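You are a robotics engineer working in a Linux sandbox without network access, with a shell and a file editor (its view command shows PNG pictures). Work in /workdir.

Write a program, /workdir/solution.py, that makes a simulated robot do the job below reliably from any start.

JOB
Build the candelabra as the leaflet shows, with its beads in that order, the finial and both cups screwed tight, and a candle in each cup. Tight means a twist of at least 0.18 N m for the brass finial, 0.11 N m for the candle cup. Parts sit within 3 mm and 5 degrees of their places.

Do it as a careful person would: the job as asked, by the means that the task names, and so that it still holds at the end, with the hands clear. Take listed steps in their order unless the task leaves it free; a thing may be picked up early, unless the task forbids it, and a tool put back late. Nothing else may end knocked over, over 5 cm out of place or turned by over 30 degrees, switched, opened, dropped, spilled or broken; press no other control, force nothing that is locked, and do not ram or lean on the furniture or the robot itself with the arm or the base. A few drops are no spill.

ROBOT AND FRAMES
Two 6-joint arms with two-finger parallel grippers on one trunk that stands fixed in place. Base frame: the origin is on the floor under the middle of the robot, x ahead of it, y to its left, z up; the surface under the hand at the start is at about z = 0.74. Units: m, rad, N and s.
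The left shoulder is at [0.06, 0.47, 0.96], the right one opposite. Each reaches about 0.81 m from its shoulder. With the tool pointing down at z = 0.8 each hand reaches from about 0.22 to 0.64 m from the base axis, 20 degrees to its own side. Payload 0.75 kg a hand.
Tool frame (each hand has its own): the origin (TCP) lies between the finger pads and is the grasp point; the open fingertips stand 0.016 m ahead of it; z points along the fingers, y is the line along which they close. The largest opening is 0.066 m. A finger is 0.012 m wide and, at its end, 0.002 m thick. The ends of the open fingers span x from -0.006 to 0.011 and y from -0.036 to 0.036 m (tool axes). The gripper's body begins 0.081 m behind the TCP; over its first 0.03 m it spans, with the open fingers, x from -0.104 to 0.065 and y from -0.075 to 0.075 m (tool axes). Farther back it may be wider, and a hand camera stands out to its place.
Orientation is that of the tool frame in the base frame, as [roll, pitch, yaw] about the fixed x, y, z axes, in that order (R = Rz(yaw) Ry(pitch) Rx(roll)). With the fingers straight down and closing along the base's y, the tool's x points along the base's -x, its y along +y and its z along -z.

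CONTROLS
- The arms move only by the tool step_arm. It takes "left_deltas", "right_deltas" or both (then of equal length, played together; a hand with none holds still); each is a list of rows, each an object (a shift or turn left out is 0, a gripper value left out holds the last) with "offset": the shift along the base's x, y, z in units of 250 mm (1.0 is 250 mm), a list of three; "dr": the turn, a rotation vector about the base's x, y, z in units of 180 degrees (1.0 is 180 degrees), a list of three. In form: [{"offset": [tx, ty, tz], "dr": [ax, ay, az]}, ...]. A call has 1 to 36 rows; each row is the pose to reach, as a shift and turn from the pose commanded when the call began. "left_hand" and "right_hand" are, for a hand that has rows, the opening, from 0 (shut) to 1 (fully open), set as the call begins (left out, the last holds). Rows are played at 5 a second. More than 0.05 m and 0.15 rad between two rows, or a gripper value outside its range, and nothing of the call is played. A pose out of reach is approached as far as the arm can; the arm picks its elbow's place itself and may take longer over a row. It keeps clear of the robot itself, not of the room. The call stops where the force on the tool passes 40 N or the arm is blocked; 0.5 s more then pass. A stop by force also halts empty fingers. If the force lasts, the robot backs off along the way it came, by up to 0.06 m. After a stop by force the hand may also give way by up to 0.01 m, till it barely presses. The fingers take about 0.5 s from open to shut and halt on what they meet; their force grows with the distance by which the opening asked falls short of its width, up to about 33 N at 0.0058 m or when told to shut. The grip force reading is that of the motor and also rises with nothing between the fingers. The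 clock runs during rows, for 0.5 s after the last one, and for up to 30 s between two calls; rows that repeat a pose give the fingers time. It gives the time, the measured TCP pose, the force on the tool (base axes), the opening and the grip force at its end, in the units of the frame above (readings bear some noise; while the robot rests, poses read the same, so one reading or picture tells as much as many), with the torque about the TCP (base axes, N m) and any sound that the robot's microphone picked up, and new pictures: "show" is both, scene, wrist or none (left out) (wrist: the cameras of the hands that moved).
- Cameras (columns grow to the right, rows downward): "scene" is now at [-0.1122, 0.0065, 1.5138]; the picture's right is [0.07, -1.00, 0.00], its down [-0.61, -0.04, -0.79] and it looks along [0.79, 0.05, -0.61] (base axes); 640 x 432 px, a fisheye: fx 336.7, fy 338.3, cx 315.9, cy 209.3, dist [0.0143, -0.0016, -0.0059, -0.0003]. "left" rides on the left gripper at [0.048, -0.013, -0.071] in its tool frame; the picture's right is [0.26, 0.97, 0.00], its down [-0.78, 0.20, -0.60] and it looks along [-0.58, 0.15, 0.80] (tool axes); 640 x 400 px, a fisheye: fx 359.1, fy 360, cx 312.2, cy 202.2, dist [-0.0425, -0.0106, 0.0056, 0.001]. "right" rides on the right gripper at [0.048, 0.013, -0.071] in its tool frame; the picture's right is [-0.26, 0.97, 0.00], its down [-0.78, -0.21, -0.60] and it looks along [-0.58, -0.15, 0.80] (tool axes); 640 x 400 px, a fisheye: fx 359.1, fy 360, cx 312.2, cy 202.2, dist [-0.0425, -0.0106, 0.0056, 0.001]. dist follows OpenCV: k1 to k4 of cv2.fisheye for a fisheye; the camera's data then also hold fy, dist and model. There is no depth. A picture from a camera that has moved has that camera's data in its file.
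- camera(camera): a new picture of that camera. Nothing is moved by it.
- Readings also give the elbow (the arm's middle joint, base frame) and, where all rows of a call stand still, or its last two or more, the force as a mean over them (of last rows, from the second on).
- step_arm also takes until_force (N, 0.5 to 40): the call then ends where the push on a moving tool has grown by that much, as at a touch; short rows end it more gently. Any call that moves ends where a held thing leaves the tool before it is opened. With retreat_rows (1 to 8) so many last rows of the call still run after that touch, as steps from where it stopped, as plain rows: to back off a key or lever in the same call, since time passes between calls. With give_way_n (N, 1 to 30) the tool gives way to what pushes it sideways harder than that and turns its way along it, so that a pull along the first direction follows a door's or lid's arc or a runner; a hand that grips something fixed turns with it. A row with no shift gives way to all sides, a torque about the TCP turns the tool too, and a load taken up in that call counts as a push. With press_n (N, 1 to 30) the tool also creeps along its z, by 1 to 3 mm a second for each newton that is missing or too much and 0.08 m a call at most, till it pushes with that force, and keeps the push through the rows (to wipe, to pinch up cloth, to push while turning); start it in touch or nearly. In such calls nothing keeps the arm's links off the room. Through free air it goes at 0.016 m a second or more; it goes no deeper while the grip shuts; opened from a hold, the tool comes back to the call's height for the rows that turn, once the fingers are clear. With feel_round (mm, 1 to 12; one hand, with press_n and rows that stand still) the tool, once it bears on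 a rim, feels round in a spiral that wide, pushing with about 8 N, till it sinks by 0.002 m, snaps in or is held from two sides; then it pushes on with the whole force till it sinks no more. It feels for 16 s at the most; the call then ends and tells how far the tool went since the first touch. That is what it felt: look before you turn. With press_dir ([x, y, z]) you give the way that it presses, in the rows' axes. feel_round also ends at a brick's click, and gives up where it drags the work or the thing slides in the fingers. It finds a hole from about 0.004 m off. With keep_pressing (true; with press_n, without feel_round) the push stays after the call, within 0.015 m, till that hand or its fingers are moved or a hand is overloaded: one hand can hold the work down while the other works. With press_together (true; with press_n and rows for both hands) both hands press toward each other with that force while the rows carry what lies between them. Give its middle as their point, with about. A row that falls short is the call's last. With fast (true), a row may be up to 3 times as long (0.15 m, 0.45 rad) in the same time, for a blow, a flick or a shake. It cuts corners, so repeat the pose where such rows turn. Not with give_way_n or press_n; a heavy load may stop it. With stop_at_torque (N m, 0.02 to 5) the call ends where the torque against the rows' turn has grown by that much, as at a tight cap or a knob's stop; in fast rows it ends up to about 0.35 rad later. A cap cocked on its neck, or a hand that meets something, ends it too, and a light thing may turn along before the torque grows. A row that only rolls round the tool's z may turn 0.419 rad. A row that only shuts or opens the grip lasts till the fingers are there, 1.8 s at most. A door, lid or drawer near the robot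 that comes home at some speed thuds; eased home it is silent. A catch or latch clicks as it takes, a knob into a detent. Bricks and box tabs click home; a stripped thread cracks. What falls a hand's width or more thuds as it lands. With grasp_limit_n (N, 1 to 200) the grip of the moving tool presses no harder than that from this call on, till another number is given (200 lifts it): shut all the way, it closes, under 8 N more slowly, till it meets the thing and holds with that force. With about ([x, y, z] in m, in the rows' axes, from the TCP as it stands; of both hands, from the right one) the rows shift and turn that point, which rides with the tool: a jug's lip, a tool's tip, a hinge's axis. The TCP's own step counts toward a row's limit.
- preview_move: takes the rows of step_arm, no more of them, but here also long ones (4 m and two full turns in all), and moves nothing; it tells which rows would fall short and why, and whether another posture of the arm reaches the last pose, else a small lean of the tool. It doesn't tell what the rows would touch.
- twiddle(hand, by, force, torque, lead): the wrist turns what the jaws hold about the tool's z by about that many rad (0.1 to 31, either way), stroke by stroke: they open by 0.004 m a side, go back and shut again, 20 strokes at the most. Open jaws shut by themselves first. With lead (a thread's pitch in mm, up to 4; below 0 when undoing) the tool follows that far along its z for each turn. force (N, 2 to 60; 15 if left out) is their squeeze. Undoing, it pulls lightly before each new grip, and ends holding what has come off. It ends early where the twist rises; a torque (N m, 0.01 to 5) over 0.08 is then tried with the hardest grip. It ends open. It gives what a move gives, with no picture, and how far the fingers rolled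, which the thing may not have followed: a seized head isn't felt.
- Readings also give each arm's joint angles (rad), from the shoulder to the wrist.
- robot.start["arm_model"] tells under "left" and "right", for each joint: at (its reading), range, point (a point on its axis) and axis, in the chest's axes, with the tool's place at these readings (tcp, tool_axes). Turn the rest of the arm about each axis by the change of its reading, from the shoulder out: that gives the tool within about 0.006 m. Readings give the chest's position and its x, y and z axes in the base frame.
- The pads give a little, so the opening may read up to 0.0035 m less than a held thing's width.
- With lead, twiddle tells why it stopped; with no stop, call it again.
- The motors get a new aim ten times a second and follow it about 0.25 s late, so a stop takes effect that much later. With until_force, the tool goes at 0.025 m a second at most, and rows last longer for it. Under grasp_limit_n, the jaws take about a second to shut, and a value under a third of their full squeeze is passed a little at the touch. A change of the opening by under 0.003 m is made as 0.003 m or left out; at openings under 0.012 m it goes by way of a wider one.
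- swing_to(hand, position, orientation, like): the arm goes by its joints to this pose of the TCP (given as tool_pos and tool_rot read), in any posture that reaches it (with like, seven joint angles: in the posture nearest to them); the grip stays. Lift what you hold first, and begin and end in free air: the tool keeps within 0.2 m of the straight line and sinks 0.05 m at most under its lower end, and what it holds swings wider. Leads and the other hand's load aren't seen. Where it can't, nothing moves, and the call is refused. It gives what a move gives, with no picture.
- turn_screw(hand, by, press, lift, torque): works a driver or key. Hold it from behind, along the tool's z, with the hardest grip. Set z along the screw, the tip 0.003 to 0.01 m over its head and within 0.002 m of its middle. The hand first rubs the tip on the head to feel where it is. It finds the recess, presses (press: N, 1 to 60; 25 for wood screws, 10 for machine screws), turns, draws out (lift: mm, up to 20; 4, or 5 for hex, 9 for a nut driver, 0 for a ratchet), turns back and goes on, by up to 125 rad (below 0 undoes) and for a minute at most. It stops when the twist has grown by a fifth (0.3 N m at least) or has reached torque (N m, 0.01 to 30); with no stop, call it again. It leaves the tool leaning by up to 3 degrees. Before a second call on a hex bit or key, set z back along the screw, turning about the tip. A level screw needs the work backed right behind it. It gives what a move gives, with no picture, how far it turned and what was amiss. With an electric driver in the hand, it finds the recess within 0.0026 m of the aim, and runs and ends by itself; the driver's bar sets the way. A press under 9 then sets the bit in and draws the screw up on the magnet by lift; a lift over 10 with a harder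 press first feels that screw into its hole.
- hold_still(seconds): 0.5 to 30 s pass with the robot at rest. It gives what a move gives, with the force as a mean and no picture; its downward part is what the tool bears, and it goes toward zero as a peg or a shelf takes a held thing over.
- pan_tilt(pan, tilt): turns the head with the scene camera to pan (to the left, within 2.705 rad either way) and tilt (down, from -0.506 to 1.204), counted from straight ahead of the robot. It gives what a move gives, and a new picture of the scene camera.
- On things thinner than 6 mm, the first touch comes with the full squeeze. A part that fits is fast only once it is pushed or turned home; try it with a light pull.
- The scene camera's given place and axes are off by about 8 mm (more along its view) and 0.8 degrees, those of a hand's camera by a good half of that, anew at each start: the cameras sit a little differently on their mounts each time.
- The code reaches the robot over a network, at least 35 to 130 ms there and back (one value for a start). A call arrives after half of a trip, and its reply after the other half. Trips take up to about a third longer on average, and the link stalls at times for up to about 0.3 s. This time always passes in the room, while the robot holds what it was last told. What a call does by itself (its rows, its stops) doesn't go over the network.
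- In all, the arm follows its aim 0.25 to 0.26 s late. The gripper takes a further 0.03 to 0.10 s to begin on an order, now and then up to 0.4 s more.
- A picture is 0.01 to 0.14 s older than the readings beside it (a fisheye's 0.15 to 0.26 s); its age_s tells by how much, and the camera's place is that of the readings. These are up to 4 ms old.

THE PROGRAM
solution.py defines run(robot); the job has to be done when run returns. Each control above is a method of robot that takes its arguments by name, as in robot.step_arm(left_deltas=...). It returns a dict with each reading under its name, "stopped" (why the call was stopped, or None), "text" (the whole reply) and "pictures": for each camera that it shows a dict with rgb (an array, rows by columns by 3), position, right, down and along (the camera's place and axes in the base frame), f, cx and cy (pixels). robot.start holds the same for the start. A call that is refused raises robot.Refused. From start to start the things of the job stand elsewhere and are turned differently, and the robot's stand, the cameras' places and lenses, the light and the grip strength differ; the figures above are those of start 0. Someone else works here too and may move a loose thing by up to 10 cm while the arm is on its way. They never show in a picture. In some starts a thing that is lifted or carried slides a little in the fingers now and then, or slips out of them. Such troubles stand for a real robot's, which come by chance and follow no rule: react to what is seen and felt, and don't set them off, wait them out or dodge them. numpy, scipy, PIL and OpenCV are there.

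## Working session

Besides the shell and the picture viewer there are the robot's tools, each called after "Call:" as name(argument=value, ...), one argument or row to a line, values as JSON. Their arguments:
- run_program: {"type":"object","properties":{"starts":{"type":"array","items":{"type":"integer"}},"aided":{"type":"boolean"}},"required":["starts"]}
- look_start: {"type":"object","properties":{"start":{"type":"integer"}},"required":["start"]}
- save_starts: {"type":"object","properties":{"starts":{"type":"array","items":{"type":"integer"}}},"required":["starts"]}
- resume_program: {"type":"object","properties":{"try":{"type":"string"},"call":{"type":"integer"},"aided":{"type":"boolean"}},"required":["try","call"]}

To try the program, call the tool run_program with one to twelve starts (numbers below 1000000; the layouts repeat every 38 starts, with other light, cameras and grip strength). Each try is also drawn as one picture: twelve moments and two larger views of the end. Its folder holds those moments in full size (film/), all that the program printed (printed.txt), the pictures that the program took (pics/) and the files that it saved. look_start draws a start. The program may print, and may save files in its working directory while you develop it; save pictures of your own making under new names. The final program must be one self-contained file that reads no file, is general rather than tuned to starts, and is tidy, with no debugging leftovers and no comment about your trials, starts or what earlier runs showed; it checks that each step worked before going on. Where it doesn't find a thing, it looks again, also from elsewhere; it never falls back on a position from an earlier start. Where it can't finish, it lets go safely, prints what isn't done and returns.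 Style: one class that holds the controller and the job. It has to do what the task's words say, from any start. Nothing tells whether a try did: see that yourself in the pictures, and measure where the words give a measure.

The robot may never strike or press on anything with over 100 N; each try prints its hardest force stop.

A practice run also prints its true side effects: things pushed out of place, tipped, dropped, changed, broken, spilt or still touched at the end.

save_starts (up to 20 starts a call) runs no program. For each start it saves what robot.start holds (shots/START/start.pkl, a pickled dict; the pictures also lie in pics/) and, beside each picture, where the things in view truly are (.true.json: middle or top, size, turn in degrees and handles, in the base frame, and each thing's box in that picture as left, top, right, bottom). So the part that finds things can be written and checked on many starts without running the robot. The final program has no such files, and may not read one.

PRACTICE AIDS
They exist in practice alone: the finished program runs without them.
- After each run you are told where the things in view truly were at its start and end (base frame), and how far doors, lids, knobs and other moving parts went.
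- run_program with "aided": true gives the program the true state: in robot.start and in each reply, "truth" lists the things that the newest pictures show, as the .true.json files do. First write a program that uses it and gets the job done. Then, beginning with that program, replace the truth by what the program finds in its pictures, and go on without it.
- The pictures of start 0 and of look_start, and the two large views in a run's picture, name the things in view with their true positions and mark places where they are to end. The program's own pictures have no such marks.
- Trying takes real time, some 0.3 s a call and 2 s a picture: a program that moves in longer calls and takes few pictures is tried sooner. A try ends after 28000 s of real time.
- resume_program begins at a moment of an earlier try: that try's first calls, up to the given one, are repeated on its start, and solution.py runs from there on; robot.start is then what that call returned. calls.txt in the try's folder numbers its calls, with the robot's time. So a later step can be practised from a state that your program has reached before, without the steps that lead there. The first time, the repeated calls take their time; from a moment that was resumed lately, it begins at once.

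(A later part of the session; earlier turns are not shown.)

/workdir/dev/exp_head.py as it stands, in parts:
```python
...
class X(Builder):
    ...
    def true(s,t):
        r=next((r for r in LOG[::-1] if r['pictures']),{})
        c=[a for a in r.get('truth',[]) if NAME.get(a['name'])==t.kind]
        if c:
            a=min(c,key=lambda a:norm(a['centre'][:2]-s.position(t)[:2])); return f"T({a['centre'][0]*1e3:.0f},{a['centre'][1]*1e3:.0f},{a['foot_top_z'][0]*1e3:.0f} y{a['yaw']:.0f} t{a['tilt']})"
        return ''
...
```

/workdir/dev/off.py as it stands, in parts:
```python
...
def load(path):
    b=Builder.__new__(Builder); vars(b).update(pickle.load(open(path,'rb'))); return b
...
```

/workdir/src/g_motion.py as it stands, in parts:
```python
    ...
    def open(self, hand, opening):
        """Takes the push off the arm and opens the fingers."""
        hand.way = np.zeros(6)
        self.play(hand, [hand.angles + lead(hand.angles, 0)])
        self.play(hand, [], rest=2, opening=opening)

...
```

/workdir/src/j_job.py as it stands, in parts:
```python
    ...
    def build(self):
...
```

```bash
cd /workdir; cat src/f_* src/g_*
```

```text
    # ------------------------------------------------------------ searching

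    def seeds(self, view, kind, fallen):
        """Poses that a thing might have, from the patches in a picture that are like its first piece."""
        self.read(view.reply)
        camera, mark = self.pose(view.camera), SHAPES[kind][0]
        radius = max(norm(piece.points - mark.centre, axis=1).max()
                     for piece in SHAPES[kind] if piece.colour == mark.colour)
        for pixels, attitude in itertools.product(patches(view, mark.colour), attitudes(kind, fallen)):
            centre = apply(attitude, mark.centre)
            points = on_level(view, camera, pixels, centre[2])
            x, y, _ = middle = points.mean(0)
            size = np.sqrt(2 * pixels.var(0).sum()) / view.focal[0] * norm(middle - camera[:3, 3])
            if not (0.15 < x < 0.95 and abs(y) < 0.75 and 0.35 < size / radius < 1.4):
                continue
            if kind == 'leaflet':
                headings = [-np.pi / 2]
            elif kind in ('arm', 'block', 'rest') or attitude[2, 0] < -0.5:
                count = {'arm': 1, 'block': 1, 'candle': 2, 'rest': 4}.get(kind, 8)
                headings = bearing(np.linalg.eigh(np.cov(points.T))[1][:, 2]) + np.arange(count) * 2 * np.pi / count
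            else:
                headings = [0]
            for heading in headings:
                yield shift(x, y) @ turn(z=heading) @ shift(*-centre[:2]) @ attitude

    def evidence(self, views, thing):
        """Tracks a thing and its family through these pictures, and gives how much they speak for its pose."""
        score = 0
        for view in views:
            self.read(view.reply)
            shares = [share for member in self.family(thing) if (share := self.track(view, member)) is not None]
            score += np.mean(shares) - 0.42 if shares else 0
            if score < -0.6:
                break
        return score

    def discover(self, views, thing, fallen):
        """Gives a thing the pose for which the pictures speak most, if there is a good one."""
        state, covariance, tried, fits = self.state, self.covariance, [], []
        heart, propped = np.append(thing.pieces[0].centre, 0)[None], thing.kind == 'arm'
        for view in views:
            self.state = state.copy()
            for pose in list(self.seeds(view, thing.kind, fallen)):
                key = np.r_[pose[:3, 3], 0.03 * pose[:3, 0], 0.03 * pose[:3, 2]]
                if any(norm(key - other) < 0.008 for other in tried) or self.clearance(placed(pose[None], heart)) < 0:
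                    continue
                tried.append(key)
                self.state, self.covariance = state.copy(), covariance.copy()
                self.attach(thing, None, pose, doubt(20, 6 * propped, 0.06 * propped, 0.2))
                self.set_located(thing, True)
                score = self.evidence([view] + [other for other in views if other is not view], thing)
                self.set_located(thing, False)
                if score > 0.3 and self.clearance(placed(self.pose(thing)[None], heart)) > 3 * MM:
                    fits.append((score, pose, self.state, self.covariance))
        self.state, self.covariance = state, covariance
        if fits:
            _, thing.base, self.state, self.covariance = max(fits, key=lambda fit: fit[0])
            self.set_located(thing, True)

    def gather_views(self):
        """Pictures of the whole table from the head and both hands, each time from other places."""
        for hand in self.hands:
            self.park(hand)
        picture = self.call('pan_tilt', pan=0, tilt=0.8)['pictures']['scene']
        self.head.base = camera_pose(picture)
        views = [make_view(picture, self.head, self.reply)]
        change = np.sin(2.1 * self.surveys)
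        for hand in self.hands:
            side = np.sign(SHOULDERS[hand.name][1])
            for x, y, z, heading, pitch in LOOKOUTS:
                goal = (shift(x, side * (y + 0.05 * abs(change)), z) @ turn(z=side * heading + 0.5 * change)
                        @ turn(y=-pitch) @ DOWN)
                if self.clearance(self.arm_balls(hand, goal[None], gripper_balls(WIDEST))) > 0.025:
                    self.travel(hand, goal, opening=WIDEST)
                    views.append(self.photograph(hand))
            self.park(hand)
        return views

    def survey(self, suspect=None):
        """Looks over the whole table and finds whatever is not where it was thought to be."""
        views, latest = self.gather_views(), self.reply
        for thing in self.things:
            if (thing.parent is None or thing is suspect) and self.evidence(views, thing) < 0:
                self.lose(thing)
        for thing in self.stock:
            if thing.parent is None and not thing.located:
                self.discover(views, thing, self.surveys > 0)
        self.surveys += 1
        self.read(latest)

    def lose(self, thing):
        thing.parent = None
        self.set_located(thing, False)

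    def locate(self, things):
        for _ in range(3):
            if not all(thing.located for thing in things):
                self.survey()
        for thing in things:
            if not thing.located:
                raise RuntimeError(f'the {NAMES[thing.kind]} is nowhere to be seen')
    # ------------------------------------------------------------ moving

    def call(self, control, **arguments):
        return self.read(getattr(self.robot, control)(**arguments))

    def joints_for(self, hand, pose):
        """The joint readings at which the tool truly has this pose."""
        angles = solve_joints(inv(self.pose(hand.parent)) @ pose)
        return angles - self.joint_errors(hand, gravity(angles))

    def anchor(self, hand):
        """Sets the command outright, since rows only count from it."""
        hand.command = hand.angles + lead(hand.angles, 0)
        hand.way = np.zeros(6)
        pose = hand.parent.base @ chain(hand.command)[-1]
        with contextlib.suppress(self.robot.Refused):
            self.call('swing_to', hand=hand.name, position=pose[:3, 3].tolist(),
                      orientation=Rotation.from_matrix(pose[:3, :3]).as_euler('xyz').tolist(),
                      like=list(self.reply[hand.name + '_joint angles']))
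            hand.anchored = True

    def play(self, hand, commands, rest=0, opening=None, **options):
        """Sends commanded joint angles as rows, and tells whether all were played in full."""
        if opening is not None:
            options[hand.name + '_hand'] = min(opening / WIDEST, 1.0)
        poses = [chain(hand.command)[-1]]
        steps = [hand.command]
        for command in commands:
            move = untwist(inv(poses[-1]) @ chain(command)[-1])
            count = 1 + int(max(norm(move[:3]) / 0.044, norm(move[3:]) / 0.135))
            steps += list(np.linspace(steps[-1], command, count + 1)[1:])
            poses += [chain(step)[-1] for step in steps[-count:]]
        steps, poses = steps + steps[-1:] * rest, poses + poses[-1:] * rest
        for first in range(0, len(poses) - 1, 36):
            start = poses[first]
            rows = [{'offset': ((pose - start)[:3, 3] / 0.25).tolist(),
                     'dr': (untwist(pose @ inv(start))[3:] / np.pi).tolist()} for pose in poses[first + 1:first + 37]]
            reply = self.call('step_arm', **{hand.name + '_deltas': rows}, **options)
            hand.command = steps[first + len(rows)]
            if reply['stopped'] or 'out of reach' in reply['text']:
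                self.cast_off(hand)
                return False
        return True

    def cast_off(self, hand):
        """The robot has changed the command by itself, to about where the arm is."""
        hand.command, hand.way, hand.anchored = hand.angles + lead(hand.angles, 0), np.zeros(6), False

    def follow(self, hand, path, **options):
        """Moves through these joint readings, allowing for sag and friction."""
        last, commands = hand.angles, []
        extra = np.clip(hand.command - last - lead(last, hand.way), -0.012, 0.012)
        for angles in path:
            moves = abs(angles - last) > 0.0006
            way = np.where(moves, np.sign(angles - last), hand.way)
            extra = extra * (way == hand.way) * np.exp(-abs(angles - last) / 0.15)
            hand.way, last = way, np.where(moves, angles, last)
            commands.append(angles + lead(angles, way) + extra)
        return self.play(hand, commands, **options)

    def move(self, hand, goal, pace=0.012, **options):
        """Moves the tool along a straight line, by `pace` a row."""
        start = self.pose(hand)
        step = untwist(inv(start) @ goal)
        count = 1 + int(max(norm(step[:3]) / pace, norm(step[3:]) / 0.08))
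        return self.follow(hand, [self.joints_for(hand, start @ twist(step * (k + 1) / count)) for k in range(count)],
                           **options)

    def rise(self, hand, height, pace=0.012, **options):
        return self.move(hand, shift(z=height) @ self.pose(hand), pace, **options)

    def nudge(self, hand, step, rows=1, **options):
        """Shifts the command without turning it, which the arm follows most smoothly."""
        start = chain(hand.command)[-1]
        return self.play(hand, [solve_joints(shift(*np.multiply(step, (k + 1) / rows)) @ start) for k in range(rows)],
                         **options)

    def roll(self, hand, angle, pace=0.41, rest=0, **options):
        """Turns the tool about its own axis, and tells whether it got all the way."""
        count = 1 + int(abs(angle) / pace)
        axis = chain(hand.command)[-1][:3, 2]
        rows = [{'dr': (axis * angle * min((k + 1) / count, 1) / np.pi).tolist()} for k in range(count + rest)]
        reply = self.call('step_arm', **{hand.name + '_deltas': rows}, **options)
        hand.command = hand.command + (0, 0, 0, 0, 0, angle)
        if reply['stopped'] or 'out of reach' in reply['text']:
            self.cast_off(hand)
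            return False
        return True

    def push(self, hand):
        """The upward force on the tool, with some newtons of friction in it."""
        return self.reply[hand.name + '_wrist_force'][2]

    def guide(self, hand, body, mouth, depth, tolerance):
        """Eases the hand, or what it holds, down a funnel to the point `mouth` and `depth` past it.

        It ends early where the hand bears on something.
        """
        kick = np.zeros(2)
        for count in range(60):
            miss, height = (mouth - self.position(body))[:2], (self.position(body) - mouth)[2]
            centred = norm(miss) < tolerance * (1 + count / 25) + 0.3 * max(height - 2 * MM, 0)
            if (height < -depth and (centred or depth > 0)) or self.push(hand) > 6 + 6 * (height > 4 * MM):
                return
            free = max(height - 3 * MM, min(-height - 8 * MM, height + depth - 3 * MM), 0)
            down = 1.2 * MM + 0.4 * free if centred or height < -MM else -0.6 * MM * (height < 2 * MM)
            last, kick = kick, np.clip(miss, -0.7 * MM, 0.7 * MM)
            if not self.nudge(hand, np.append(0.45 * miss + kick - last, -down * (height > -depth))):
                return

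    def shut(self, hand):
        self.play(hand, [], rest=3, opening=0)

    def open(self, hand, opening):
        """Takes the push off the arm and opens the fingers."""
        hand.way = np.zeros(6)
        self.play(hand, [hand.angles + lead(hand.angles, 0)])
        self.play(hand, [], rest=2, opening=opening)

    def travel(self, hand, goal, **options):
        """Goes to a pose through the air, high enough to clear whatever lies on the way."""
        if not hand.anchored:
            self.anchor(hand)
        shoulder = self.pose(hand.parent)
        ends = [solve_joints(inv(shoulder) @ pose) for pose in (self.pose(hand), goal)]
        count = 2 + int(norm((ends[1] - ends[0]) * (0.6, 0.4, 0.3, 0.2, 0.2, 0.15)) / 0.02)
        poses = np.array([shoulder @ chain(angles)[-1] for angles in np.linspace(*ends, count)])
        poses[:, 2, 3] = np.linspace(poses[0, 2, 3], poses[-1, 2, 3], count)
        balls = gripper_balls(hand.gap if hand.held else WIDEST)
        if hand.held:
            load = inv(self.pose(hand)) @ self.pose(hand.held)
            balls = np.vstack([balls] + [np.append(apply(load, p.centre), p.radius) for p in hand.held.pieces])
        balls, lifts = self.arm_balls(hand, poses, balls), np.arange(0, 0.3, 0.015)
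        room = np.array([np.minimum(self.clearance(balls + (0, 0, lift, 0), hand.held),
                                    self.platform_room(balls + (0, 0, lift, 0))) for lift in lifts])
        needed = ((room < np.minimum(0.025, room.max(0))) * (lifts[:, None] + 0.015)).max(0)
        needed[[0, -1]] = 0
        heights = maximum_filter1d(poses[:, 2, 3] + needed, 3)
        if needed.any():
            poses[:, 2, 3] = np.minimum(np.maximum.accumulate(heights), np.maximum.accumulate(heights[::-1])[::-1])
        corners = [self.pose(hand), *poses, goal]
        steps = [untwist(inv(a) @ b) for a, b in zip(corners, corners[1:])]
        length = np.cumsum([0] + [max(norm(s[:3]) / 0.035, norm(s[3:]) / 0.12) + 1e-6 for s in steps])
        marks = np.interp(np.linspace(0, length[-1], 2 + int(length[-1]))[1:-1], length, np.arange(len(length)))
        path = [corners[int(mark)] @ twist(steps[int(mark)] * (mark % 1)) for mark in marks] + [goal]
        return self.follow(hand, [self.joints_for(hand, pose) for pose in path], **options)

    def park(self, hand):
        side = np.sign(SHOULDERS[hand.name][1])
        goal = shift(0.3, 0.56 * side, 1.05) @ turn(z=0.36 * side) @ DOWN
        if norm(self.position(hand) - goal[:3, 3]) > 0.05:
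            self.travel(hand, goal)
```

```bash
cd /workdir; cat src/h_* src/j_*; cat dev/mk.sh dev/exp_head.py dev/plan.py
```

```text
    # ------------------------------------------------------------ planning

    def distance(self, thing, points, horizon):
        """How far each point is from a thing at the least; infinite for some beyond the horizon."""
        local = apply(inv(self.pose(thing)), points)
        distance = np.full(local.shape[:-1], np.inf)
        for piece in thing.pieces:
            near = np.square(local - piece.centre).sum(-1) < (piece.radius + horizon) ** 2
            if piece.faces is not None and near.any():
                outside = (local[near] @ piece.faces[:, :3].T + piece.faces[:, 3]).max(1)
                distance[near] = np.minimum(distance[near], outside)
        return distance

    def clearance(self, balls, ignored=None):
        """For each row of balls: their least distance from all things, up to 3 cm."""
        gaps = [(self.distance(thing, balls[..., :3], balls[..., 3] + 0.03) - balls[..., 3]).min(1)
                for thing in self.things if thing is not ignored]
        return np.min(gaps + [np.full(len(balls), 0.03)], axis=0)

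    @staticmethod
    def platform_room(balls):
        beyond = np.maximum(balls[..., ::2] - (PLATFORM_FRONT, PLATFORM_TOP), 0)
        return (norm(beyond, axis=2) - balls[..., 3]).min(1)

    def arm_balls(self, hand, poses, balls):
        """The tool's balls at each pose, and those of the forearm."""
        shoulder = self.pose(hand.parent)
        wrists = np.array([shoulder @ chain(solve_joints(pose)[:3])[-1] for pose in inv(shoulder) @ poses])
        forearm = np.array([(0, 0, -back, 0.035) for back in np.linspace(0.05, FOREARM, 6)])
        return np.hstack([placed(poses, balls), placed(wrists, forearm)])

    def strain(self, hand, pose):
        """How awkward a tool pose is for an arm: 0 at ease, infinite out of reach."""
        angles = solve_joints(inv(self.pose(hand.parent)) @ pose) - self.state[hand.block]
        _, _, elbow, forearm, wrist, roll = angles
        if not (0.62 < elbow < 2.8 and abs(forearm) < 1.5 and 0.25 < wrist < 2.1 and abs(roll) < 2.7):
            return np.inf
        cost = 2 * ramp(elbow, 1.0, 0.62) ** 2 + ramp(wrist, 0.7, 0.3) ** 2 + 0.4 * abs(forearm) + 0.2 * abs(roll)
        if pose[0, 3] < PLATFORM_FRONT + 0.15:
            room = self.platform_room(placed((hand.parent.base @ chain(angles)[-1])[None], OPEN_GRIPPER))[0]
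            cost += 3 * ramp(room, 0.025, 0) ** 2 if room > 0 else np.inf
        return cost

    def costs(self, hand, thing, poses, lift):
        """How hard it is to have the hand on a thing at each of these poses, and to come from `lift` above."""
        cost = np.array([max(self.strain(hand, pose), self.strain(hand, shift(z=lift) @ pose)) for pose in poses])
        within = np.isfinite(cost)
        if within.any():
            balls = self.arm_balls(hand, poses[within], gripper_balls(GRIPS[thing.kind].opening))
            tips, body = self.clearance(balls[:, :6], thing), balls[:, 6:]
            room = np.min([self.clearance(body + (0, 0, z, 0), thing) for z in (0, lift / 2)], axis=0)
            room = np.minimum(room, (balls[:, 18:, 2] - balls[:, 18:, 3]).min(1) - TABLE)
            cost[within] += np.where(room > MM, 3 * ramp(room, 0.015, 0) ** 2 + 2 * ramp(tips, 4 * MM, -2 * MM), np.inf)
        return cost

    def ways(self, hand, thing, place, lift, pitches=PITCHES):
        """The best (cost, spin) for each pitch at which the hand can hold the thing at a place."""
        best, angles = {}, spins(thing.kind, place)
        for pitch in pitches:
            if norm((place[:3, 3] - SHOULDERS[hand.name])[:2]) < 0.62 + HAND_LENGTH * (abs(pitch) + tilt(place)):
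                poses = np.array([place @ turn(z=angle) for angle in angles]) @ inv(hold(thing.kind, pitch))
                cost = self.costs(hand, thing, poses, lift) + 0.6 * abs(pitch)
                cost += 1.5 * abs(np.sin(angles)) * (thing.kind == 'arm')
                if np.isfinite(cost.min()):
                    best[pitch] = cost.min(), angles[cost.argmin()]
        return best

    def aim(self, hand, place, lift):
        """The turn about a place's axis with which the held thing is brought there most easily, if there is one."""
        count = 2 if hand.held.kind == 'arm' else 36
        turns = np.array([turn(z=2 * np.pi * k / count) for k in range(count)])
        cost = self.costs(hand, hand.held, self.carry(hand, place @ turns), lift)
        return turns[cost.argmin()] if np.isfinite(cost.min()) else None

    def free_spots(self, thing):
        """Places on the table where a thing can be stood with room for the fingers."""
        spots = np.array([shift(x, y, TABLE) for x in np.arange(0.28, 0.56, 0.03) for y in np.arange(-0.42, 0.43, 0.03)])
        balls = placed(spots, np.array([np.append(piece.centre, piece.radius) for piece in thing.pieces]))
        apart = norm(balls[:, :, None, :2] - self.reserved, axis=3).min((1, 2), initial=1)
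        return spots[(self.clearance(balls, thing) > 0.022) & (apart > 0.115)]

    def route(self, thing, target, direct=True):
        """The best next move of a thing toward a target: (cost, hand, pitch, spin, spot on the way or None)."""
        gentle = [pitch for pitch in PITCHES if abs(pitch) <= GRIPS[thing.kind].steepest]
        picks = [(hand, self.ways(hand, thing, self.pose(thing), 0.05)) for hand in self.hands]
        ends = [(hand, self.ways(hand, thing, target, 0.025, gentle)) for hand in self.hands]
        moves = [(pick[pitch][0] + end[pitch][0], hand, pitch, pick[pitch][1], None)
                 for (hand, pick), (_, end) in zip(picks, ends) for pitch in pick if pitch in end and direct]
        if min((move[0] for move in moves), default=np.inf) > 3:
            for spot in self.free_spots(thing):
                onward = min((cost + end[pitch][0] for hand, end in ends
                              for pitch, (cost, _) in self.ways(hand, thing, spot, 0.05, end).items()), default=20)
                onward += 2.5 + norm(spot[:3, 3] - self.position(thing))
                if onward < min((move[0] for move in moves), default=np.inf):
                    moves += [(pick[pitch][0] + cost + onward, hand, pitch, pick[pitch][1], spot) for hand, pick in picks
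                              for pitch, (cost, _) in self.ways(hand, thing, spot, 0.05, pick).items()]
        return min(moves, key=lambda move: move[0], default=(np.inf, None, None, None, None))

    def choose_site(self, sites):
        """The pose of the foot, its x along the candelabra's arm, that makes the rest of the job easiest."""
        start, yaws = self.position(self.foot), np.arange(18) * np.pi / 18
        sites = np.c_[sites, np.full(len(sites), TABLE)]
        path = start + np.linspace(0, 1, 10)[:, None] * (sites - start)[:, None] + (0, 0, 0.008)
        span = sites[:, None, None] + np.array([apply(turn(z=yaw), SPAN) for yaw in yaws])
        shoulders = np.array(list(SHOULDERS.values()))[:, :2]
        reach = norm(span[..., None, :2] - shoulders, axis=-1)
        nearest, slide = reach.min(-1)[..., ::2], norm(sites - start, axis=1)[:, None]
        cost = (2 * ramp(nearest, 0.46, 0.55) ** 2 + 500 * np.maximum(nearest - 0.55, 0)).sum(-1)
        cost += 0.5 * (slide > 0.005) + 4 * slide + 20 * ramp(span[..., 0].min(-1), 0.28, 0.24)
        for thing in self.things:
            if thing in self.family(self.foot):
                continue
            crossed = (self.distance(thing, path, 0.08).min(1)[:, None] < 0.075) & (slide > 0.005)
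            if thing.kind in GRIPS:
                length = 0.575 + HAND_LENGTH * np.sin(GRIPS[thing.kind].steepest)
                at_hand = norm(self.position(thing)[:2] - shoulders, axis=1) < length
                cost += 0.5 * ~(at_hand & (reach[:, :, 2] < length - 0.03)).any(-1)
            if thing.kind in GRIPS and thing.parent is None:
                covered = norm((span - self.position(thing))[..., :2], axis=-1).min(-1) < 0.105
                cost += (2.0 if thing is self.arm else 0.7) * (crossed | covered & (thing.kind in AFTER_ARM))
            else:
                room = np.min([self.distance(thing, span + (0, 0, z), 0.15) for z in (0.09, 0.25)], axis=(0, 3))
                cost += 100 * crossed + 10 * ramp(room, 0.14, 0.07) ** 2
        site, yaw = np.unravel_index(cost.argmin(), cost.shape)
        return shift(*sites[site]) @ turn(z=yaws[yaw])

    # ------------------------------------------------------------ the job

    def target(self, seat, site):
        """Where a part meets its seat if the foot has this pose, or the arm where that is on."""
        if seat.parent == 'arm':
            site = self.pose(self.arm) if self.arm.parent is self.foot else site @ SEATS[3].place
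        return site @ seat.place @ shift(z=seat.depth)

    def clear_away(self, site, in_the_way):
        """Stands the loose parts for which `in_the_way` holds elsewhere, handy for their turn."""
        for _ in range(12):
            thing = next((thing for thing in self.things if thing.kind in GRIPS and thing.parent is None
                          and thing is not self.foot and in_the_way(thing)), None)
            if thing is None:
                return
            seat = next(seat for seat in SEATS if seat.kind == thing.kind)
            _, hand, pitch, spin, spot = self.route(thing, self.target(seat, site), direct=False)
            if hand is None:
                break
            if self.pick(hand, thing, pitch, spin):
                self.put_down(hand, spot)
            self.locate([thing])
        raise RuntimeError('a part cannot be moved out of the way')

    def set_up(self):
        """Gets the foot to a site where a hand can stand upright over the rod and both studs."""
        grid = np.mgrid[0.29:0.56:0.015, -0.33:0.34:0.015].reshape(2, -1).T
        for _ in range(4):
            self.locate([self.foot])
            start = self.position(self.foot)
            site = self.choose_site(np.vstack([start[:2], grid]))
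            if norm(site[:3, 3] - start) > 0.005:
                path = np.linspace(start, site[:3, 3], 10) + (0, 0, 0.008)
                self.reserved = np.vstack([path, apply(site, SPAN)])[:, :2]
                self.clear_away(site, lambda thing: self.distance(thing, path, 0.08).min() < 0.075)
                if norm(self.position(self.foot) - start) < 0.015:
                    self.slide(site)
            if norm(site[:3, 3] - self.position(self.foot)) < 0.015:
                return
        raise RuntimeError('the foot cannot be brought within reach')

    def fill(self, seats):
        """Mounts a part on one of these like seats, and gives that seat."""
        parent = self.all_of(seats[0].parent)[0]
        for _ in range(10):
            loose = [thing for thing in self.all_of(seats[0].kind) if thing.parent is not parent]
            self.locate([self.foot] + loose)
            if self.arm.parent is self.foot:
                site = shift(z=-SEATS[3].place[2, 3]) @ self.pose(self.arm)
            else:
                site = self.choose_site(self.position(self.foot)[None, :2])
            self.reserved = apply(site, SPAN)[:, :2]
            if seats[0].kind == 'arm':
                self.clear_away(site, lambda thing: thing.kind in AFTER_ARM
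                                and norm(self.position(thing)[:2] - self.reserved, axis=1).min() < 0.1)
            options = [(self.route(thing, self.target(seat, site)), thing, seat) for thing in loose for seat in seats]
            (_, hand, pitch, spin, spot), thing, seat = min(options, key=lambda option: option[0][0])
            if hand is None:
                raise RuntimeError(f'the {NAMES[thing.kind]} is out of reach')
            if not self.pick(hand, thing, pitch, spin):
                continue
            if spot is not None:
                self.put_down(hand, spot)
            elif self.mount(hand, seat, parent, turn(z=bearing(site[:3, 0]) - bearing(self.pose(parent)[:3, 0]))):
                return seat
        raise RuntimeError(f'the {NAMES[seats[0].kind]} does not go on')

    def build(self):
        self.locate([thing for thing in self.stock if thing.kind in GRIPS])
        self.set_up()
        while self.open_seats:
            filled = self.fill([seat for seat in self.open_seats if seat.kind == self.open_seats[0].kind])
            self.open_seats = [seat for seat in self.open_seats if seat is not filled]
        for hand in self.hands:
            self.park(hand)
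#!/bin/bash
# usage: mk.sh [snapfile] < job
cd /workdir; cat src/[a-x]_*.py dev/exp_head.py - > solution.py
if [ -n "$1" ]; then python -c "
import zlib,base64
print('RESUME=True\nimport zlib,base64\nSNAP=zlib.decompress(base64.b64decode(%r))'%base64.b64encode(zlib.compress(open('$1','rb').read())))" >> solution.py; else echo RESUME=False >> solution.py; fi
python -c "import solution"

import pickle,time,traceback
np.set_printoptions(precision=1,suppress=True,linewidth=200)
NAME={'candelabra foot':'foot','blue clay bead':'blue','cream clay bead':'cream','green clay bead':'green','red clay bead':'red','candelabra arm':'arm','drip dish':'dish','beeswax candle':'candle','brass finial':'finial','candle cup':'cup','candle block':'block','arm rest':'rest'}
LOG=[]; LINES=[]; T0=time.time()
def say(s,*a): LINES.append(f"{getattr(s,'n',0):4d} "+' '.join(str(round(float(x),2)) if isinstance(x,(float,np.floating)) else str(x) for x in a))
class X(Builder):
    n=0; snaps=0
    def call(s,control,**k):
        s.n+=1
        try: r=Builder.call(s,control,**k)
        except s.robot.Refused as e: say(s,'REFUSED',control,str(e)[:150]); raise
        r['call']=(control,k); LOG.append(r); r['n']=s.n; r['tag']=[f.name for f in traceback.extract_stack()][-8:-1]
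        ex=[l for l in r['text'].split('\n') if not l.startswith(('time_s','left_','right_','chest','head pan','left joints allow','right joints allow','stops so far')) and 'torque grew' not in l]
        if ex: say(s,'  #',str(ex)[:260],r['tag'][-4:-1])
        return r
    def snap(s):
        d={k:v for k,v in vars(s).items() if k not in('robot','reply')}; pickle.dump(d,open(f'snap_{s.n}.pkl','wb'))
    def true(s,t):
        r=next((r for r in LOG[::-1] if r['pictures']),{})
        c=[a for a in r.get('truth',[]) if NAME.get(a['name'])==t.kind]
        if c:
            a=min(c,key=lambda a:norm(a['centre'][:2]-s.position(t)[:2])); return f"T({a['centre'][0]*1e3:.0f},{a['centre'][1]*1e3:.0f},{a['foot_top_z'][0]*1e3:.0f} y{a['yaw']:.0f} t{a['tilt']})"
        return ''
    def photograph(s,hand):
        v=Builder.photograph(s,hand); s.keep(); return v
    def keep(s): s.reply['snap']=pickle.dumps({k:v for k,v in vars(s).items() if k not in('robot','reply')})
    def look(s,hand): Builder.look(s,hand); s.reply['pre']=s.reply['snap']; s.keep()
    def survey(s,suspect=None):
        t=time.time(); was={a.number:s.position(a) for a in s.things}; Builder.survey(s,suspect)
        say(s,'SURVEY',suspect and suspect.kind,f'{time.time()-t:.0f}s','missing',[a.kind for a in s.stock if not a.located],[(a.kind,(s.position(a)*1e3).round().tolist(),round(tilt(s.pose(a))*57.3)) for a in s.things if was and norm(was.get(a.number,0)-s.position(a))>.012])
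    def set_up(s): s.snap(); say(s,'== set up'); Builder.set_up(s)
    def fill(s,seats):
        s.snap(); say(s,'==',seats[0].kind,f"t={s.reply['time_s']:.0f} real={time.time()-T0:.0f} cpu={time.process_time():.0f}"); return Builder.fill(s,seats)
    def holdstr(s,h):
        H=inv(s.pose(h))@s.pose(h.held); return f"{apply(H,(0,0,GRIPS[h.held.kind].height))*1e3} {np.degrees(np.arcsin(H[:2,2]))}"
    def pick(s,h,t,p,spin):
        n=s.n; at=s.position(t)*1e3; ok=Builder.pick(s,h,t,p,spin)
        say(s,'pick' if ok else 'PICKFAIL',t.kind,h.name,p,at,'calls',s.n-n,'gap',h.gap*1e3,'found',t.found,ok and s.holdstr(h),'roll',h.angles[5]); return ok
    def put_down(s,h,spot=None):
        t=h.held; Builder.put_down(s,h,spot); say(s,'put' if spot is not None else 'PUTBACK',t.kind,s.position(t)*1e3)
    def slide(s,site):
        a=s.position(s.foot)*1e3; Builder.slide(s,site); say(s,'slid',a,site[:3,3]*1e3,round(bearing(site[:3,0])*57.3),s.position(s.foot)*1e3,s.foot.found,s.true(s.foot))
    def guide(s,h,b,mouth,depth,tol):
        n=s.n; Builder.guide(s,h,b,mouth,depth,tol)
        if depth>.004: say(s,'  in',(s.position(b)-mouth)*1e3,'of',depth*1e3,'calls',s.n-n,'F',s.push(h),'found',b.found,s.foot.found,s.arm.found,s.holdstr(h))
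    def regrip(s,h,t,roll):
        n=s.n; ok=Builder.regrip(s,h,t,roll); x=f" {(s.position(t)[2]-TABLE)*1e3:.1f}/{s.n-n}/{t.found or 0:.1f}"+('' if ok else ' REGRIPFAIL')+('' if roll else ' '+s.true(t)+s.true(s.foot))
        if 'regrip' in LINES[-1]: LINES[-1]+=x
        else: say(s,'  regrip',x)
        return ok
    def tighten(s,h,t):
        n=len(LOG); r=Builder.tighten(s,h,t); q=[a for a in LOG[n:] if a['tag'][-2:]==['tighten','roll']]
        say(s,'  tight',r,' '.join(f"{a[h.name+'_torque'][2]*100:.0f}" for a in q),'grip',q[0][h.name+'_finger_force']); return r
    def mount(s,h,seat,parent,heading):
        t=h.held; ok=Builder.mount(s,h,seat,parent,heading)
        say(s,'mounted' if ok else 'MOUNTFAIL',t.kind,'found',t.found,ok and (s.position(t)-(s.pose(parent)@seat.place)[:3,3])*1e3,s.true(t),s.true(s.foot) if t.kind in TIGHT else ''); return ok
def run(robot):
    s=X.__new__(X)
    if RESUME: vars(s).update(pickle.loads(SNAP)); s.robot=robot; s.read(robot.start)
    else: s.__init__(robot); robot.start['n']=0; robot.start['tag']=[]; LOG.append(robot.start)
    try: job(s,robot)
    except Exception: say(s,traceback.format_exc()); print(LINES[-1][-300:])
    finally:
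        say(s,f'END real={time.time()-T0:.0f} cpu={time.process_time():.0f}'); open('steps.txt','w').write('\n'.join(LINES)+'\n'); pickle.dump(LOG,open('log.pkl','wb'))
# offline dry run of the planner on the true layouts
exec(open('/workdir/dev/off.py').read()); import json
NAME.update({'leaflet':'leaflet','arm rest':'rest'})
class D(Builder):
    def pick(s,h,t,p,spin):
        s.out.append(f'{t.kind}:{h.name[0]}{p:g}'); h.angles=solve_joints(inv(h.parent.base)@s.pose(t)@turn(z=spin)@inv(hold(t.kind,p))); s.attach(t,h,s.pose(t),np.zeros(6)); h.held=t; return True
    def put_down(s,h,spot=None):
        a=s.aim(h,spot,.04); s.out[-1]+=f'>({spot[0,3]:.2f},{spot[1,3]:.2f})'+'!'*(a is None); s.attach(h.held,None,spot,np.zeros(6)); h.held=None
    def slide(s,site): s.out.append(f'SLIDE{norm(site[:3,3]-s.position(s.foot)):.2f}>({site[0,3]:.2f},{site[1,3]:.2f})'); s.attach(s.foot,None,site,np.zeros(6))
    def mount(s,h,seat,parent,heading):
        a=s.aim(h,s.pose(parent)@seat.place@shift(z=seat.depth)@heading,.02); s.out[-1]+='!'*(a is None)+(f'[{s.c:.1f}]' if s.c>2.5 else ''); s.attach(h.held,parent,s.pose(parent)@seat.place@heading,np.zeros(6)); h.held=None; return True
    def route(s,*a,**k): r=Builder.route(s,*a,**k); s.c=min(s.c,r[0]); return r
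    def locate(s,t): s.c=99
    def park(s,h): pass
for st in map(int,sys.argv[1:]):
    seen=[a for c in ('scene','left','right') for a in json.load(open(f'/workdir/shots/{st}/pics/000_{c}.true.json'))['things']]
    for f in glob.glob(f'/workdir/runs/0[02][17]_start{st}/log.pkl'): seen+=[a for r in pickle.load(open(f,'rb')) for a in r.get('truth',[]) if a['name'] in('leaflet','arm rest')]
    b=D(Record(start=pickle.load(open(f'/workdir/shots/{st}/start.pkl','rb')))); b.out=[]; t0=time.time()
    for a in seen:
        k=NAME[a['name']]; P=shift(*a['centre'][:2],a['foot_top_z'][0])@turn(z=np.radians(a['yaw']))@shift(0,-.0965*(k=='leaflet'))
        free=[t for t in b.all_of(k) if not t.located]
        if k!='candle' and free and not any(t.kind==k and norm(b.position(t)-P[:3,3])<.01 for t in b.things): b.attach(free[0],None,P,np.zeros(6)); b.set_located(free[0],True)
    try: b.build()
    except RuntimeError as e: b.out.append('FAIL '+str(e))
    print(st,f'{time.time()-t0:.0f}s',' '.join(x for x in b.out if any(c in x for c in '>![F')),flush=True)
```

```bash
cd /workdir; cat src/i_*
```

```text
    # ------------------------------------------------------------ handling

    @staticmethod
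    def missing(thing):
        """Whether the last picture should have shown a thing, but did not."""
        return thing.found is not None and thing.found < 0.33

    def holding(self, hand):
        """Tells whether the held thing is still in the fingers, and counts it as lost if it is not."""
        if hand.held and hand.gap < 0.6 * GRIPS[hand.held.kind].width:
            self.lose(hand.held)
            hand.held = None
            self.rise(hand, 0.05)
        return hand.held is not None

    def carry(self, hand, place):
        """The tool pose that brings the held thing to a place."""
        return place @ inv(self.pose(hand.held)) @ self.pose(hand)

    def grasp(self, hand, thing, pitch, spin):
        """Shuts the fingers on a thing, and tells whether they met it."""
        part = GRIPS[thing.kind]

        def goal(height):
            return shift(z=height) @ self.pose(thing) @ turn(z=spin) @ inv(hold(thing.kind, pitch))

        for other in self.hands:
            if other is not hand:
                self.park(other)
        self.travel(hand, goal(0.12 if thing is self.foot else 0.065), opening=part.opening)
        self.look(hand)
        if not self.missing(thing):
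            self.move(hand, goal(0.024))
            self.look(hand)
        if not self.missing(thing):
            self.guide(hand, hand, goal(MM)[:3, 3], 0, (0.7 if thing.kind in TIGHT else 1.0) * MM)
            self.shut(hand)
            if abs(hand.gap - part.width) < 3.5 * MM:
                held = inv(self.pose(hand)) @ self.pose(thing)
                held[1, 3] -= apply(held, (0, 0, part.height))[1]
                self.attach(thing, hand, self.pose(hand) @ held, doubt(1, 1, 0.03, 0.03), part.height)
                hand.held = thing
                return True
            self.open(hand, part.opening)
        self.move(hand, goal(0.12))
        self.survey(thing)
        return False

    def pick(self, hand, thing, pitch, spin):
        """Grips a thing and lifts it, and tells whether it is in the hand."""
        if self.grasp(hand, thing, pitch, spin):
            self.rise(hand, 0.045, 0.008)
        if self.holding(hand):
            self.look(hand)
        return self.holding(hand)

    def let_go(self, hand, parent, pose, deviations):
        thing, hand.held = hand.held, None
        self.open(hand, GRIPS[thing.kind].opening)
        self.attach(thing, parent, pose, deviations)

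    def put_down(self, hand, spot=None):
        """Stands the held thing on the table, at this spot or else at the nearest free one."""
        thing = hand.held
        spots = sorted(self.free_spots(thing), key=lambda free: norm(free[:3, 3] - self.position(thing)))
        turns = ((place, self.aim(hand, place, 0.04)) for place in [spot] * (spot is not None) + spots)
        place = next((place @ spin for place, spin in turns if spin is not None), None)
        if place is None:
            raise RuntimeError(f'there is no room to put the {NAMES[thing.kind]} down')
        self.travel(hand, self.carry(hand, shift(z=0.04) @ place))
        if self.holding(hand):
            self.look(hand)
            self.move(hand, self.carry(hand, shift(z=0.018) @ place))
            self.guide(hand, thing, place[:3, 3], 3 * MM, 4 * MM)
        if self.holding(hand):
            place[:2, 3] = self.position(thing)[:2]
            self.let_go(hand, None, place, doubt(3, 0, 0, 0.05))
            self.rise(hand, 0.06)

    def slide(self, site):
        """Pulls the foot over the table by its rod, since it is too heavy to lift."""
        foot, grips = self.foot, []
        for hand in self.hands:
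            here, there = (self.ways(hand, foot, place, 0.09) for place in (self.pose(foot), site))
            grips += [(here[pitch][0] + there[pitch][0], hand, pitch, here[pitch][1]) for pitch in here if pitch in there]
        if not grips:
            raise RuntimeError('the foot is out of reach')
        _, hand, pitch, spin = min(grips, key=lambda option: option[0])
        if not self.grasp(hand, foot, pitch, spin):
            return
        for _ in range(30):
            miss = (site[:3, 3] - self.position(foot))[:2]
            step = np.append(miss * min(1, 0.025 / norm(miss)), (self.push(hand) + 3) / 2000)
            if norm(miss) < 5 * MM or not self.nudge(hand, step, 4):
                break
        place = shift(*self.position(foot)[:2], TABLE) @ turn(z=bearing(self.pose(foot)[:3, 0]))
        self.let_go(hand, None, place, doubt(6, 0, 0, 0.05))
        self.rise(hand, 0.11)
        self.look(hand)

    def insert(self, hand, seat, parent, spin):
        """Brings the held thing from above onto its rod or stud, or into its cup; tells whether it went in."""
        thing = hand.held

        def mouth(height):
            return self.pose(parent) @ seat.place @ shift(z=seat.depth + height) @ spin

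        self.travel(hand, self.carry(hand, mouth(0.035)))
        for attempt in range(8):
            if not self.holding(hand):
                return False
            self.look(hand)
            if self.missing(thing) or self.missing(parent) or self.crooked(hand):
                return False
            self.move(hand, self.carry(hand, mouth(0.02)), 0.005)
            self.guide(hand, thing, mouth(9 * MM)[:3, 3], 0, 3 * MM)
            self.look(hand)
            depths = np.arange(0, seat.depth + 3 * MM, MM)
            poses = self.carry(hand, np.array([mouth(-depth) for depth in depths]))
            room = self.clearance(placed(poses, gripper_balls(hand.gap)[26:]), thing)
            depth = depths[np.minimum.accumulate(room) > 7 * MM].max(initial=12 * MM)
            aside = apply(turn(z=2.4 * attempt), (0.9 * MM * np.sqrt(max(attempt - 1, 0)), 0, 0))
            self.guide(hand, thing, mouth(0)[:3, 3] + aside, depth, 0.6 * MM)
            sunk = mouth(0)[2, 3] - self.position(thing)[2]
            self.loosen(self.foot, doubt(0.7, 0, 0, 0.01))
            if hand.gap > 0.6 * GRIPS[thing.kind].width and sunk > (2.6 if thing.kind in TIGHT else 8) * MM:
                return True
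            self.rise(hand, 0.03)
        return False

    def crooked(self, hand):
        """Whether a part that has to be screwed sits too far off the tool's axis."""
        held = inv(self.pose(hand)) @ self.pose(hand.held)
        return hand.held.kind in TIGHT and (norm(held[:2, 3]) > 3 * MM or norm(held[:2, 2]) > 0.09)

    def regrip(self, hand, thing, roll):
        """With open fingers round a part on its thread: rolls back, centres on the part and shuts on it."""
        part = GRIPS[thing.kind]
        self.loosen(self.foot, doubt(1, 0, 0, 0.02))
        self.loosen(thing, doubt(0, 0.8, 0))
        self.roll(hand, roll - hand.command[5])
        self.look(hand)
        if self.missing(thing):
            return False
        goal = apply(self.pose(thing), (0, 0, part.height + part.depth))
        if self.position(hand)[2] < goal[2] - 3 * MM:
            self.rise(hand, goal[2] - self.position(hand)[2])
        self.guide(hand, hand, goal, 0, 0.8 * MM)
        self.shut(hand)
        return abs(hand.gap - part.width) < 3 * MM

    def screw(self, hand, seat, parent):
        """Runs the held part down its thread stroke by stroke, and tells whether it came home."""
        thing, start = hand.held, self.pose(parent) @ seat.place @ shift(z=seat.depth - 5 * MM)
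        free = self.roll(hand, ROLL_LIMIT - hand.command[5], stop_at_torque=0.07)
        self.let_go(hand, parent, start, doubt(0.3, 1.5, 0.005))
        for _ in range(18):
            if not self.regrip(hand, thing, -ROLL_LIMIT * free):
                break
            if not free and self.off_seat(thing, seat) < 2 * MM:
                return True
            free = self.roll(hand, ROLL_LIMIT - hand.command[5], stop_at_torque=0.07) if free else self.roll(hand, -2)
            self.open(hand, GRIPS[thing.kind].opening)
        return False

    def tighten(self, hand, thing):
        """Twists a gripped, snug part in small steps until the torque is safely enough; gives what it reached."""
        reached = 0
        for attempt in range(3):
            if attempt and not self.regrip(hand, thing, 0):
                break
            torques = [0, 0]
            while len(torques) < 10 and reached < TIGHT[thing.kind] + 0.03:
                self.roll(hand, 0.07)
                torques.append(self.reply[hand.name + '_torque'][2] - ROLL_FRICTION)
                reached = max(reached, np.mean(torques[-3:]))
            self.open(hand, GRIPS[thing.kind].opening)
            if reached >= TIGHT[thing.kind] + 0.03:
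                break
        return reached

    def off_seat(self, thing, seat):
        return norm(self.position(thing) - (self.pose(thing.parent) @ seat.place)[:3, 3])

    def mount(self, hand, seat, parent, heading):
        """Puts the held thing on its seat, and tells whether it is seen to sit there."""
        thing = hand.held
        spin = self.aim(hand, self.pose(parent) @ seat.place @ shift(z=seat.depth) @ heading, 0.02)
        if spin is None or not self.insert(hand, seat, parent, heading @ spin):
            moved = self.missing(parent)
            if hand.held:
                self.put_down(hand)
            if moved:
                self.survey()
            return False
        if thing.kind in TIGHT:
            if self.screw(hand, seat, parent):
                thing.torque = self.tighten(hand, thing)
            else:
                self.open(hand, GRIPS[thing.kind].opening)
            self.rise(hand, 0.05)
        else:
            top = (self.pose(parent) @ seat.place)[2, 3] + seat.depth
            self.let_go(hand, parent, self.pose(parent) @ seat.place @ heading @ spin, doubt(1, 2, 0.015, 0.05))
            self.rise(hand, max(top + 0.045 - self.position(hand)[2], 0.065 if thing.kind == 'candle' else 0.04))
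        self.look(hand)
        if self.missing(thing):
            self.survey(thing)
        return thing.parent is parent
```

View /workdir/start0/pics/000_scene.png

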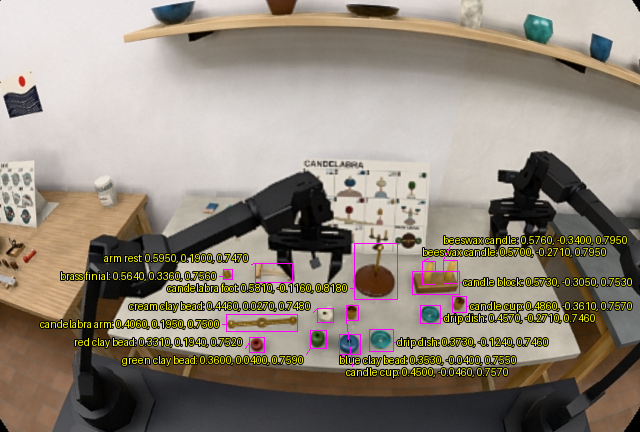

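```bash
cd /workdir; cat dev/off.py dev/show.py dev/list.py; ls shots | wc -l; python - <<'E'
import json,numpy as np
for st in range(38):
    seen=[a for c in ('scene','left','right') for a in json.load(open(f'shots/{st}/pics/000_{c}.true.json'))['things']]
    f=[a for a in seen if a['name']=='candelabra foot'][0]['centre']
    print(st,np.round(f[:2],2),round(min(np.hypot(f[0]-.06,f[1]-s) for s in(.47,-.47)),2),end=' | ')
E
```

```text
# offline helpers
import pickle,sys,time,glob
exec(''.join(open(f).read() for f in sorted(glob.glob('/workdir/src/[a-x]_*.py'))))
np.set_printoptions(precision=1,suppress=True,linewidth=200)
NAME={'candelabra foot':'foot','blue clay bead':'blue','cream clay bead':'cream','green clay bead':'green','red clay bead':'red','candelabra arm':'arm','drip dish':'dish','beeswax candle':'candle','brass finial':'finial','candle cup':'cup','candle block':'block'}
def draw(b,view,z=2,things=None,flip=True):
    im=cv2.resize(np.clip(view.rgb[...,::-1]*185,0,255).astype(np.uint8),None,fx=z,fy=z,interpolation=cv2.INTER_CUBIC)
    for t in things or b.things+(view.camera.parent.fingers if view.camera.parent else []):
        l=b.expected_outline(view,t)
        if l is None: continue
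        e,w,hid=edges(view,l,3)
        for p,ee,ww in zip(l.pixels,e,w):
            cv2.circle(im,tuple((((p+.5)*z-.5)*8).round().astype(int)),6,(255,0,255) if ww>.3 and abs(ee)<1 else (255,255,0),-1,cv2.LINE_AA,3)
    return np.ascontiguousarray(im[::-1,::-1]) if view.camera.parent and flip else im
def montage(ims,cols,name='a'):
    h=max(i.shape[0] for i in ims); w=max(i.shape[1] for i in ims)
    ims=[np.pad(i,((0,h-i.shape[0]),(0,w-i.shape[1]),(0,0))) for i in ims]
    while len(ims)%cols: ims.append(ims[0]*0)
    cv2.imwrite(f'/workdir/view/{name}.png',np.vstack([np.hstack(ims[i:i+cols]) for i in range(0,len(ims),cols)]))
def load(path):
    b=Builder.__new__(Builder); vars(b).update(pickle.load(open(path,'rb'))); return b
def snapped(r):
    b=Builder.__new__(Builder); vars(b).update(pickle.loads(r['snap'])); return b
def shown(r,z=1):
    b=snapped(r); (c,p),=r['pictures'].items(); cam=b.head if c=='scene' else [h for h in b.hands if h.name==c][0].camera
    im=draw(b,make_view(p,cam),z); cv2.putText(im,f"{r['n']} {c[0]} {r.get('tag','')}",(5,20),0,.6,(0,0,255),2); return im
# usage: show.py run cols zoom tag|n ...
exec(open('/workdir/dev/off.py').read())
L=pickle.load(open(glob.glob(f'/workdir/runs/{sys.argv[1]}*/log.pkl')[0],'rb')); sel=sys.argv[4:]
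rg=[tuple(map(int,a.split('-'))) for a in sel if '-' in a]
montage([shown(r,float(sys.argv[3])) for r in L if 'snap' in r and (r.get('tag') in sel or str(r['n']) in sel or any(a<=r['n']<=b for a,b in rg))],int(sys.argv[2]))
import json,pickle,numpy as np,collections
A=collections.defaultdict(list)
for s in range(38):
    seen=[]
    for c in ('scene','left','right'):
        for a in json.load(open(f'shots/{s}/pics/000_{c}.true.json'))['things']:
            if not any(b['name']==a['name'] and b['centre']==a['centre'] for b in seen): seen.append(a)
    for a in seen: A[a['name']].append(a['centre']+[a['yaw'],a['tilt']]+a['size']+[s])
    f=[a for a in seen if a['name']=='candelabra foot'][0]; r=[a for a in seen if a['name']=='candelabra arm'][0]
    l=[a for a in seen if a['name']=='leaflet']
    print(s,len(seen),f['centre'][:2],f['yaw'],'arm',r['centre'],r['yaw'],r['tilt'],'leaf',(l[0]['centre'][:2],l[0]['yaw']) if l else None)
np.set_printoptions(precision=3,suppress=True,linewidth=150)
for k,v in A.items():
    v=np.array(v); print(k,len(v),v.min(0)[:-1],v.max(0)[:-1])
38
0 [ 0.58 -0.12] 0.63 | 1 [0.36 0.06] 0.51 | 2 [0.39 0.01] 0.57 | 3 [ 0.47 -0.02] 0.61 | 4 [0.49 0.03] 0.61 | 5 [0.46 0.05] 0.58 | 6 [ 0.48 -0.05] 0.6 | 7 [0.42 0.02] 0.57 | 8 [0.39 0.07] 0.52 | 9 [ 0.57 -0.04] 0.67 | 10 [ 0.37 -0.04] 0.53 | 11 [ 0.42 -0.04] 0.56 | 12 [0.51 0.1 ] 0.58 | 13 [0.42 0.07] 0.54 | 14 [0.34 0.16] 0.42 | 15 [0.42 0.04] 0.56 | 16 [0.45 0.15] 0.5 | 17 [0.5  0.01] 0.64 | 18 [ 0.46 -0.06] 0.58 | 19 [ 0.52 -0.06] 0.62 | 20 [0.38 0.01] 0.56 | 21 [ 0.26 -0.04] 0.47 | 22 [0.43 0.14] 0.49 | 23 [0.45 0.03] 0.59 | 24 [ 0.41 -0.08] 0.52 | 25 [ 0.46 -0.01] 0.61 | 26 [ 0.48 -0.07] 0.58 | 27 [ 0.52 -0.06] 0.62 | 28 [0.51 0.09] 0.59 | 29 [0.37 0.17] 0.43 | 30 [0.5 0. ] 0.64 | 31 [0.45 0.14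] 0.51 | 32 [0.54 0.01] 0.66 | 33 [0.43 0.1 ] 0.52 | 34 [0.47 0.16] 0.52 | 35 [0.52 0.12] 0.58 | 36 [0.55 0.14] 0.59 | 37 [0.46 0.22] 0.48 | 
```

```bash
cd /workdir; export OMP_NUM_THREADS=1 OPENBLAS_NUM_THREADS=1; dev/mk.sh <<'E'
def job(s,robot): s.build()
E
```

```text
(no output)
```

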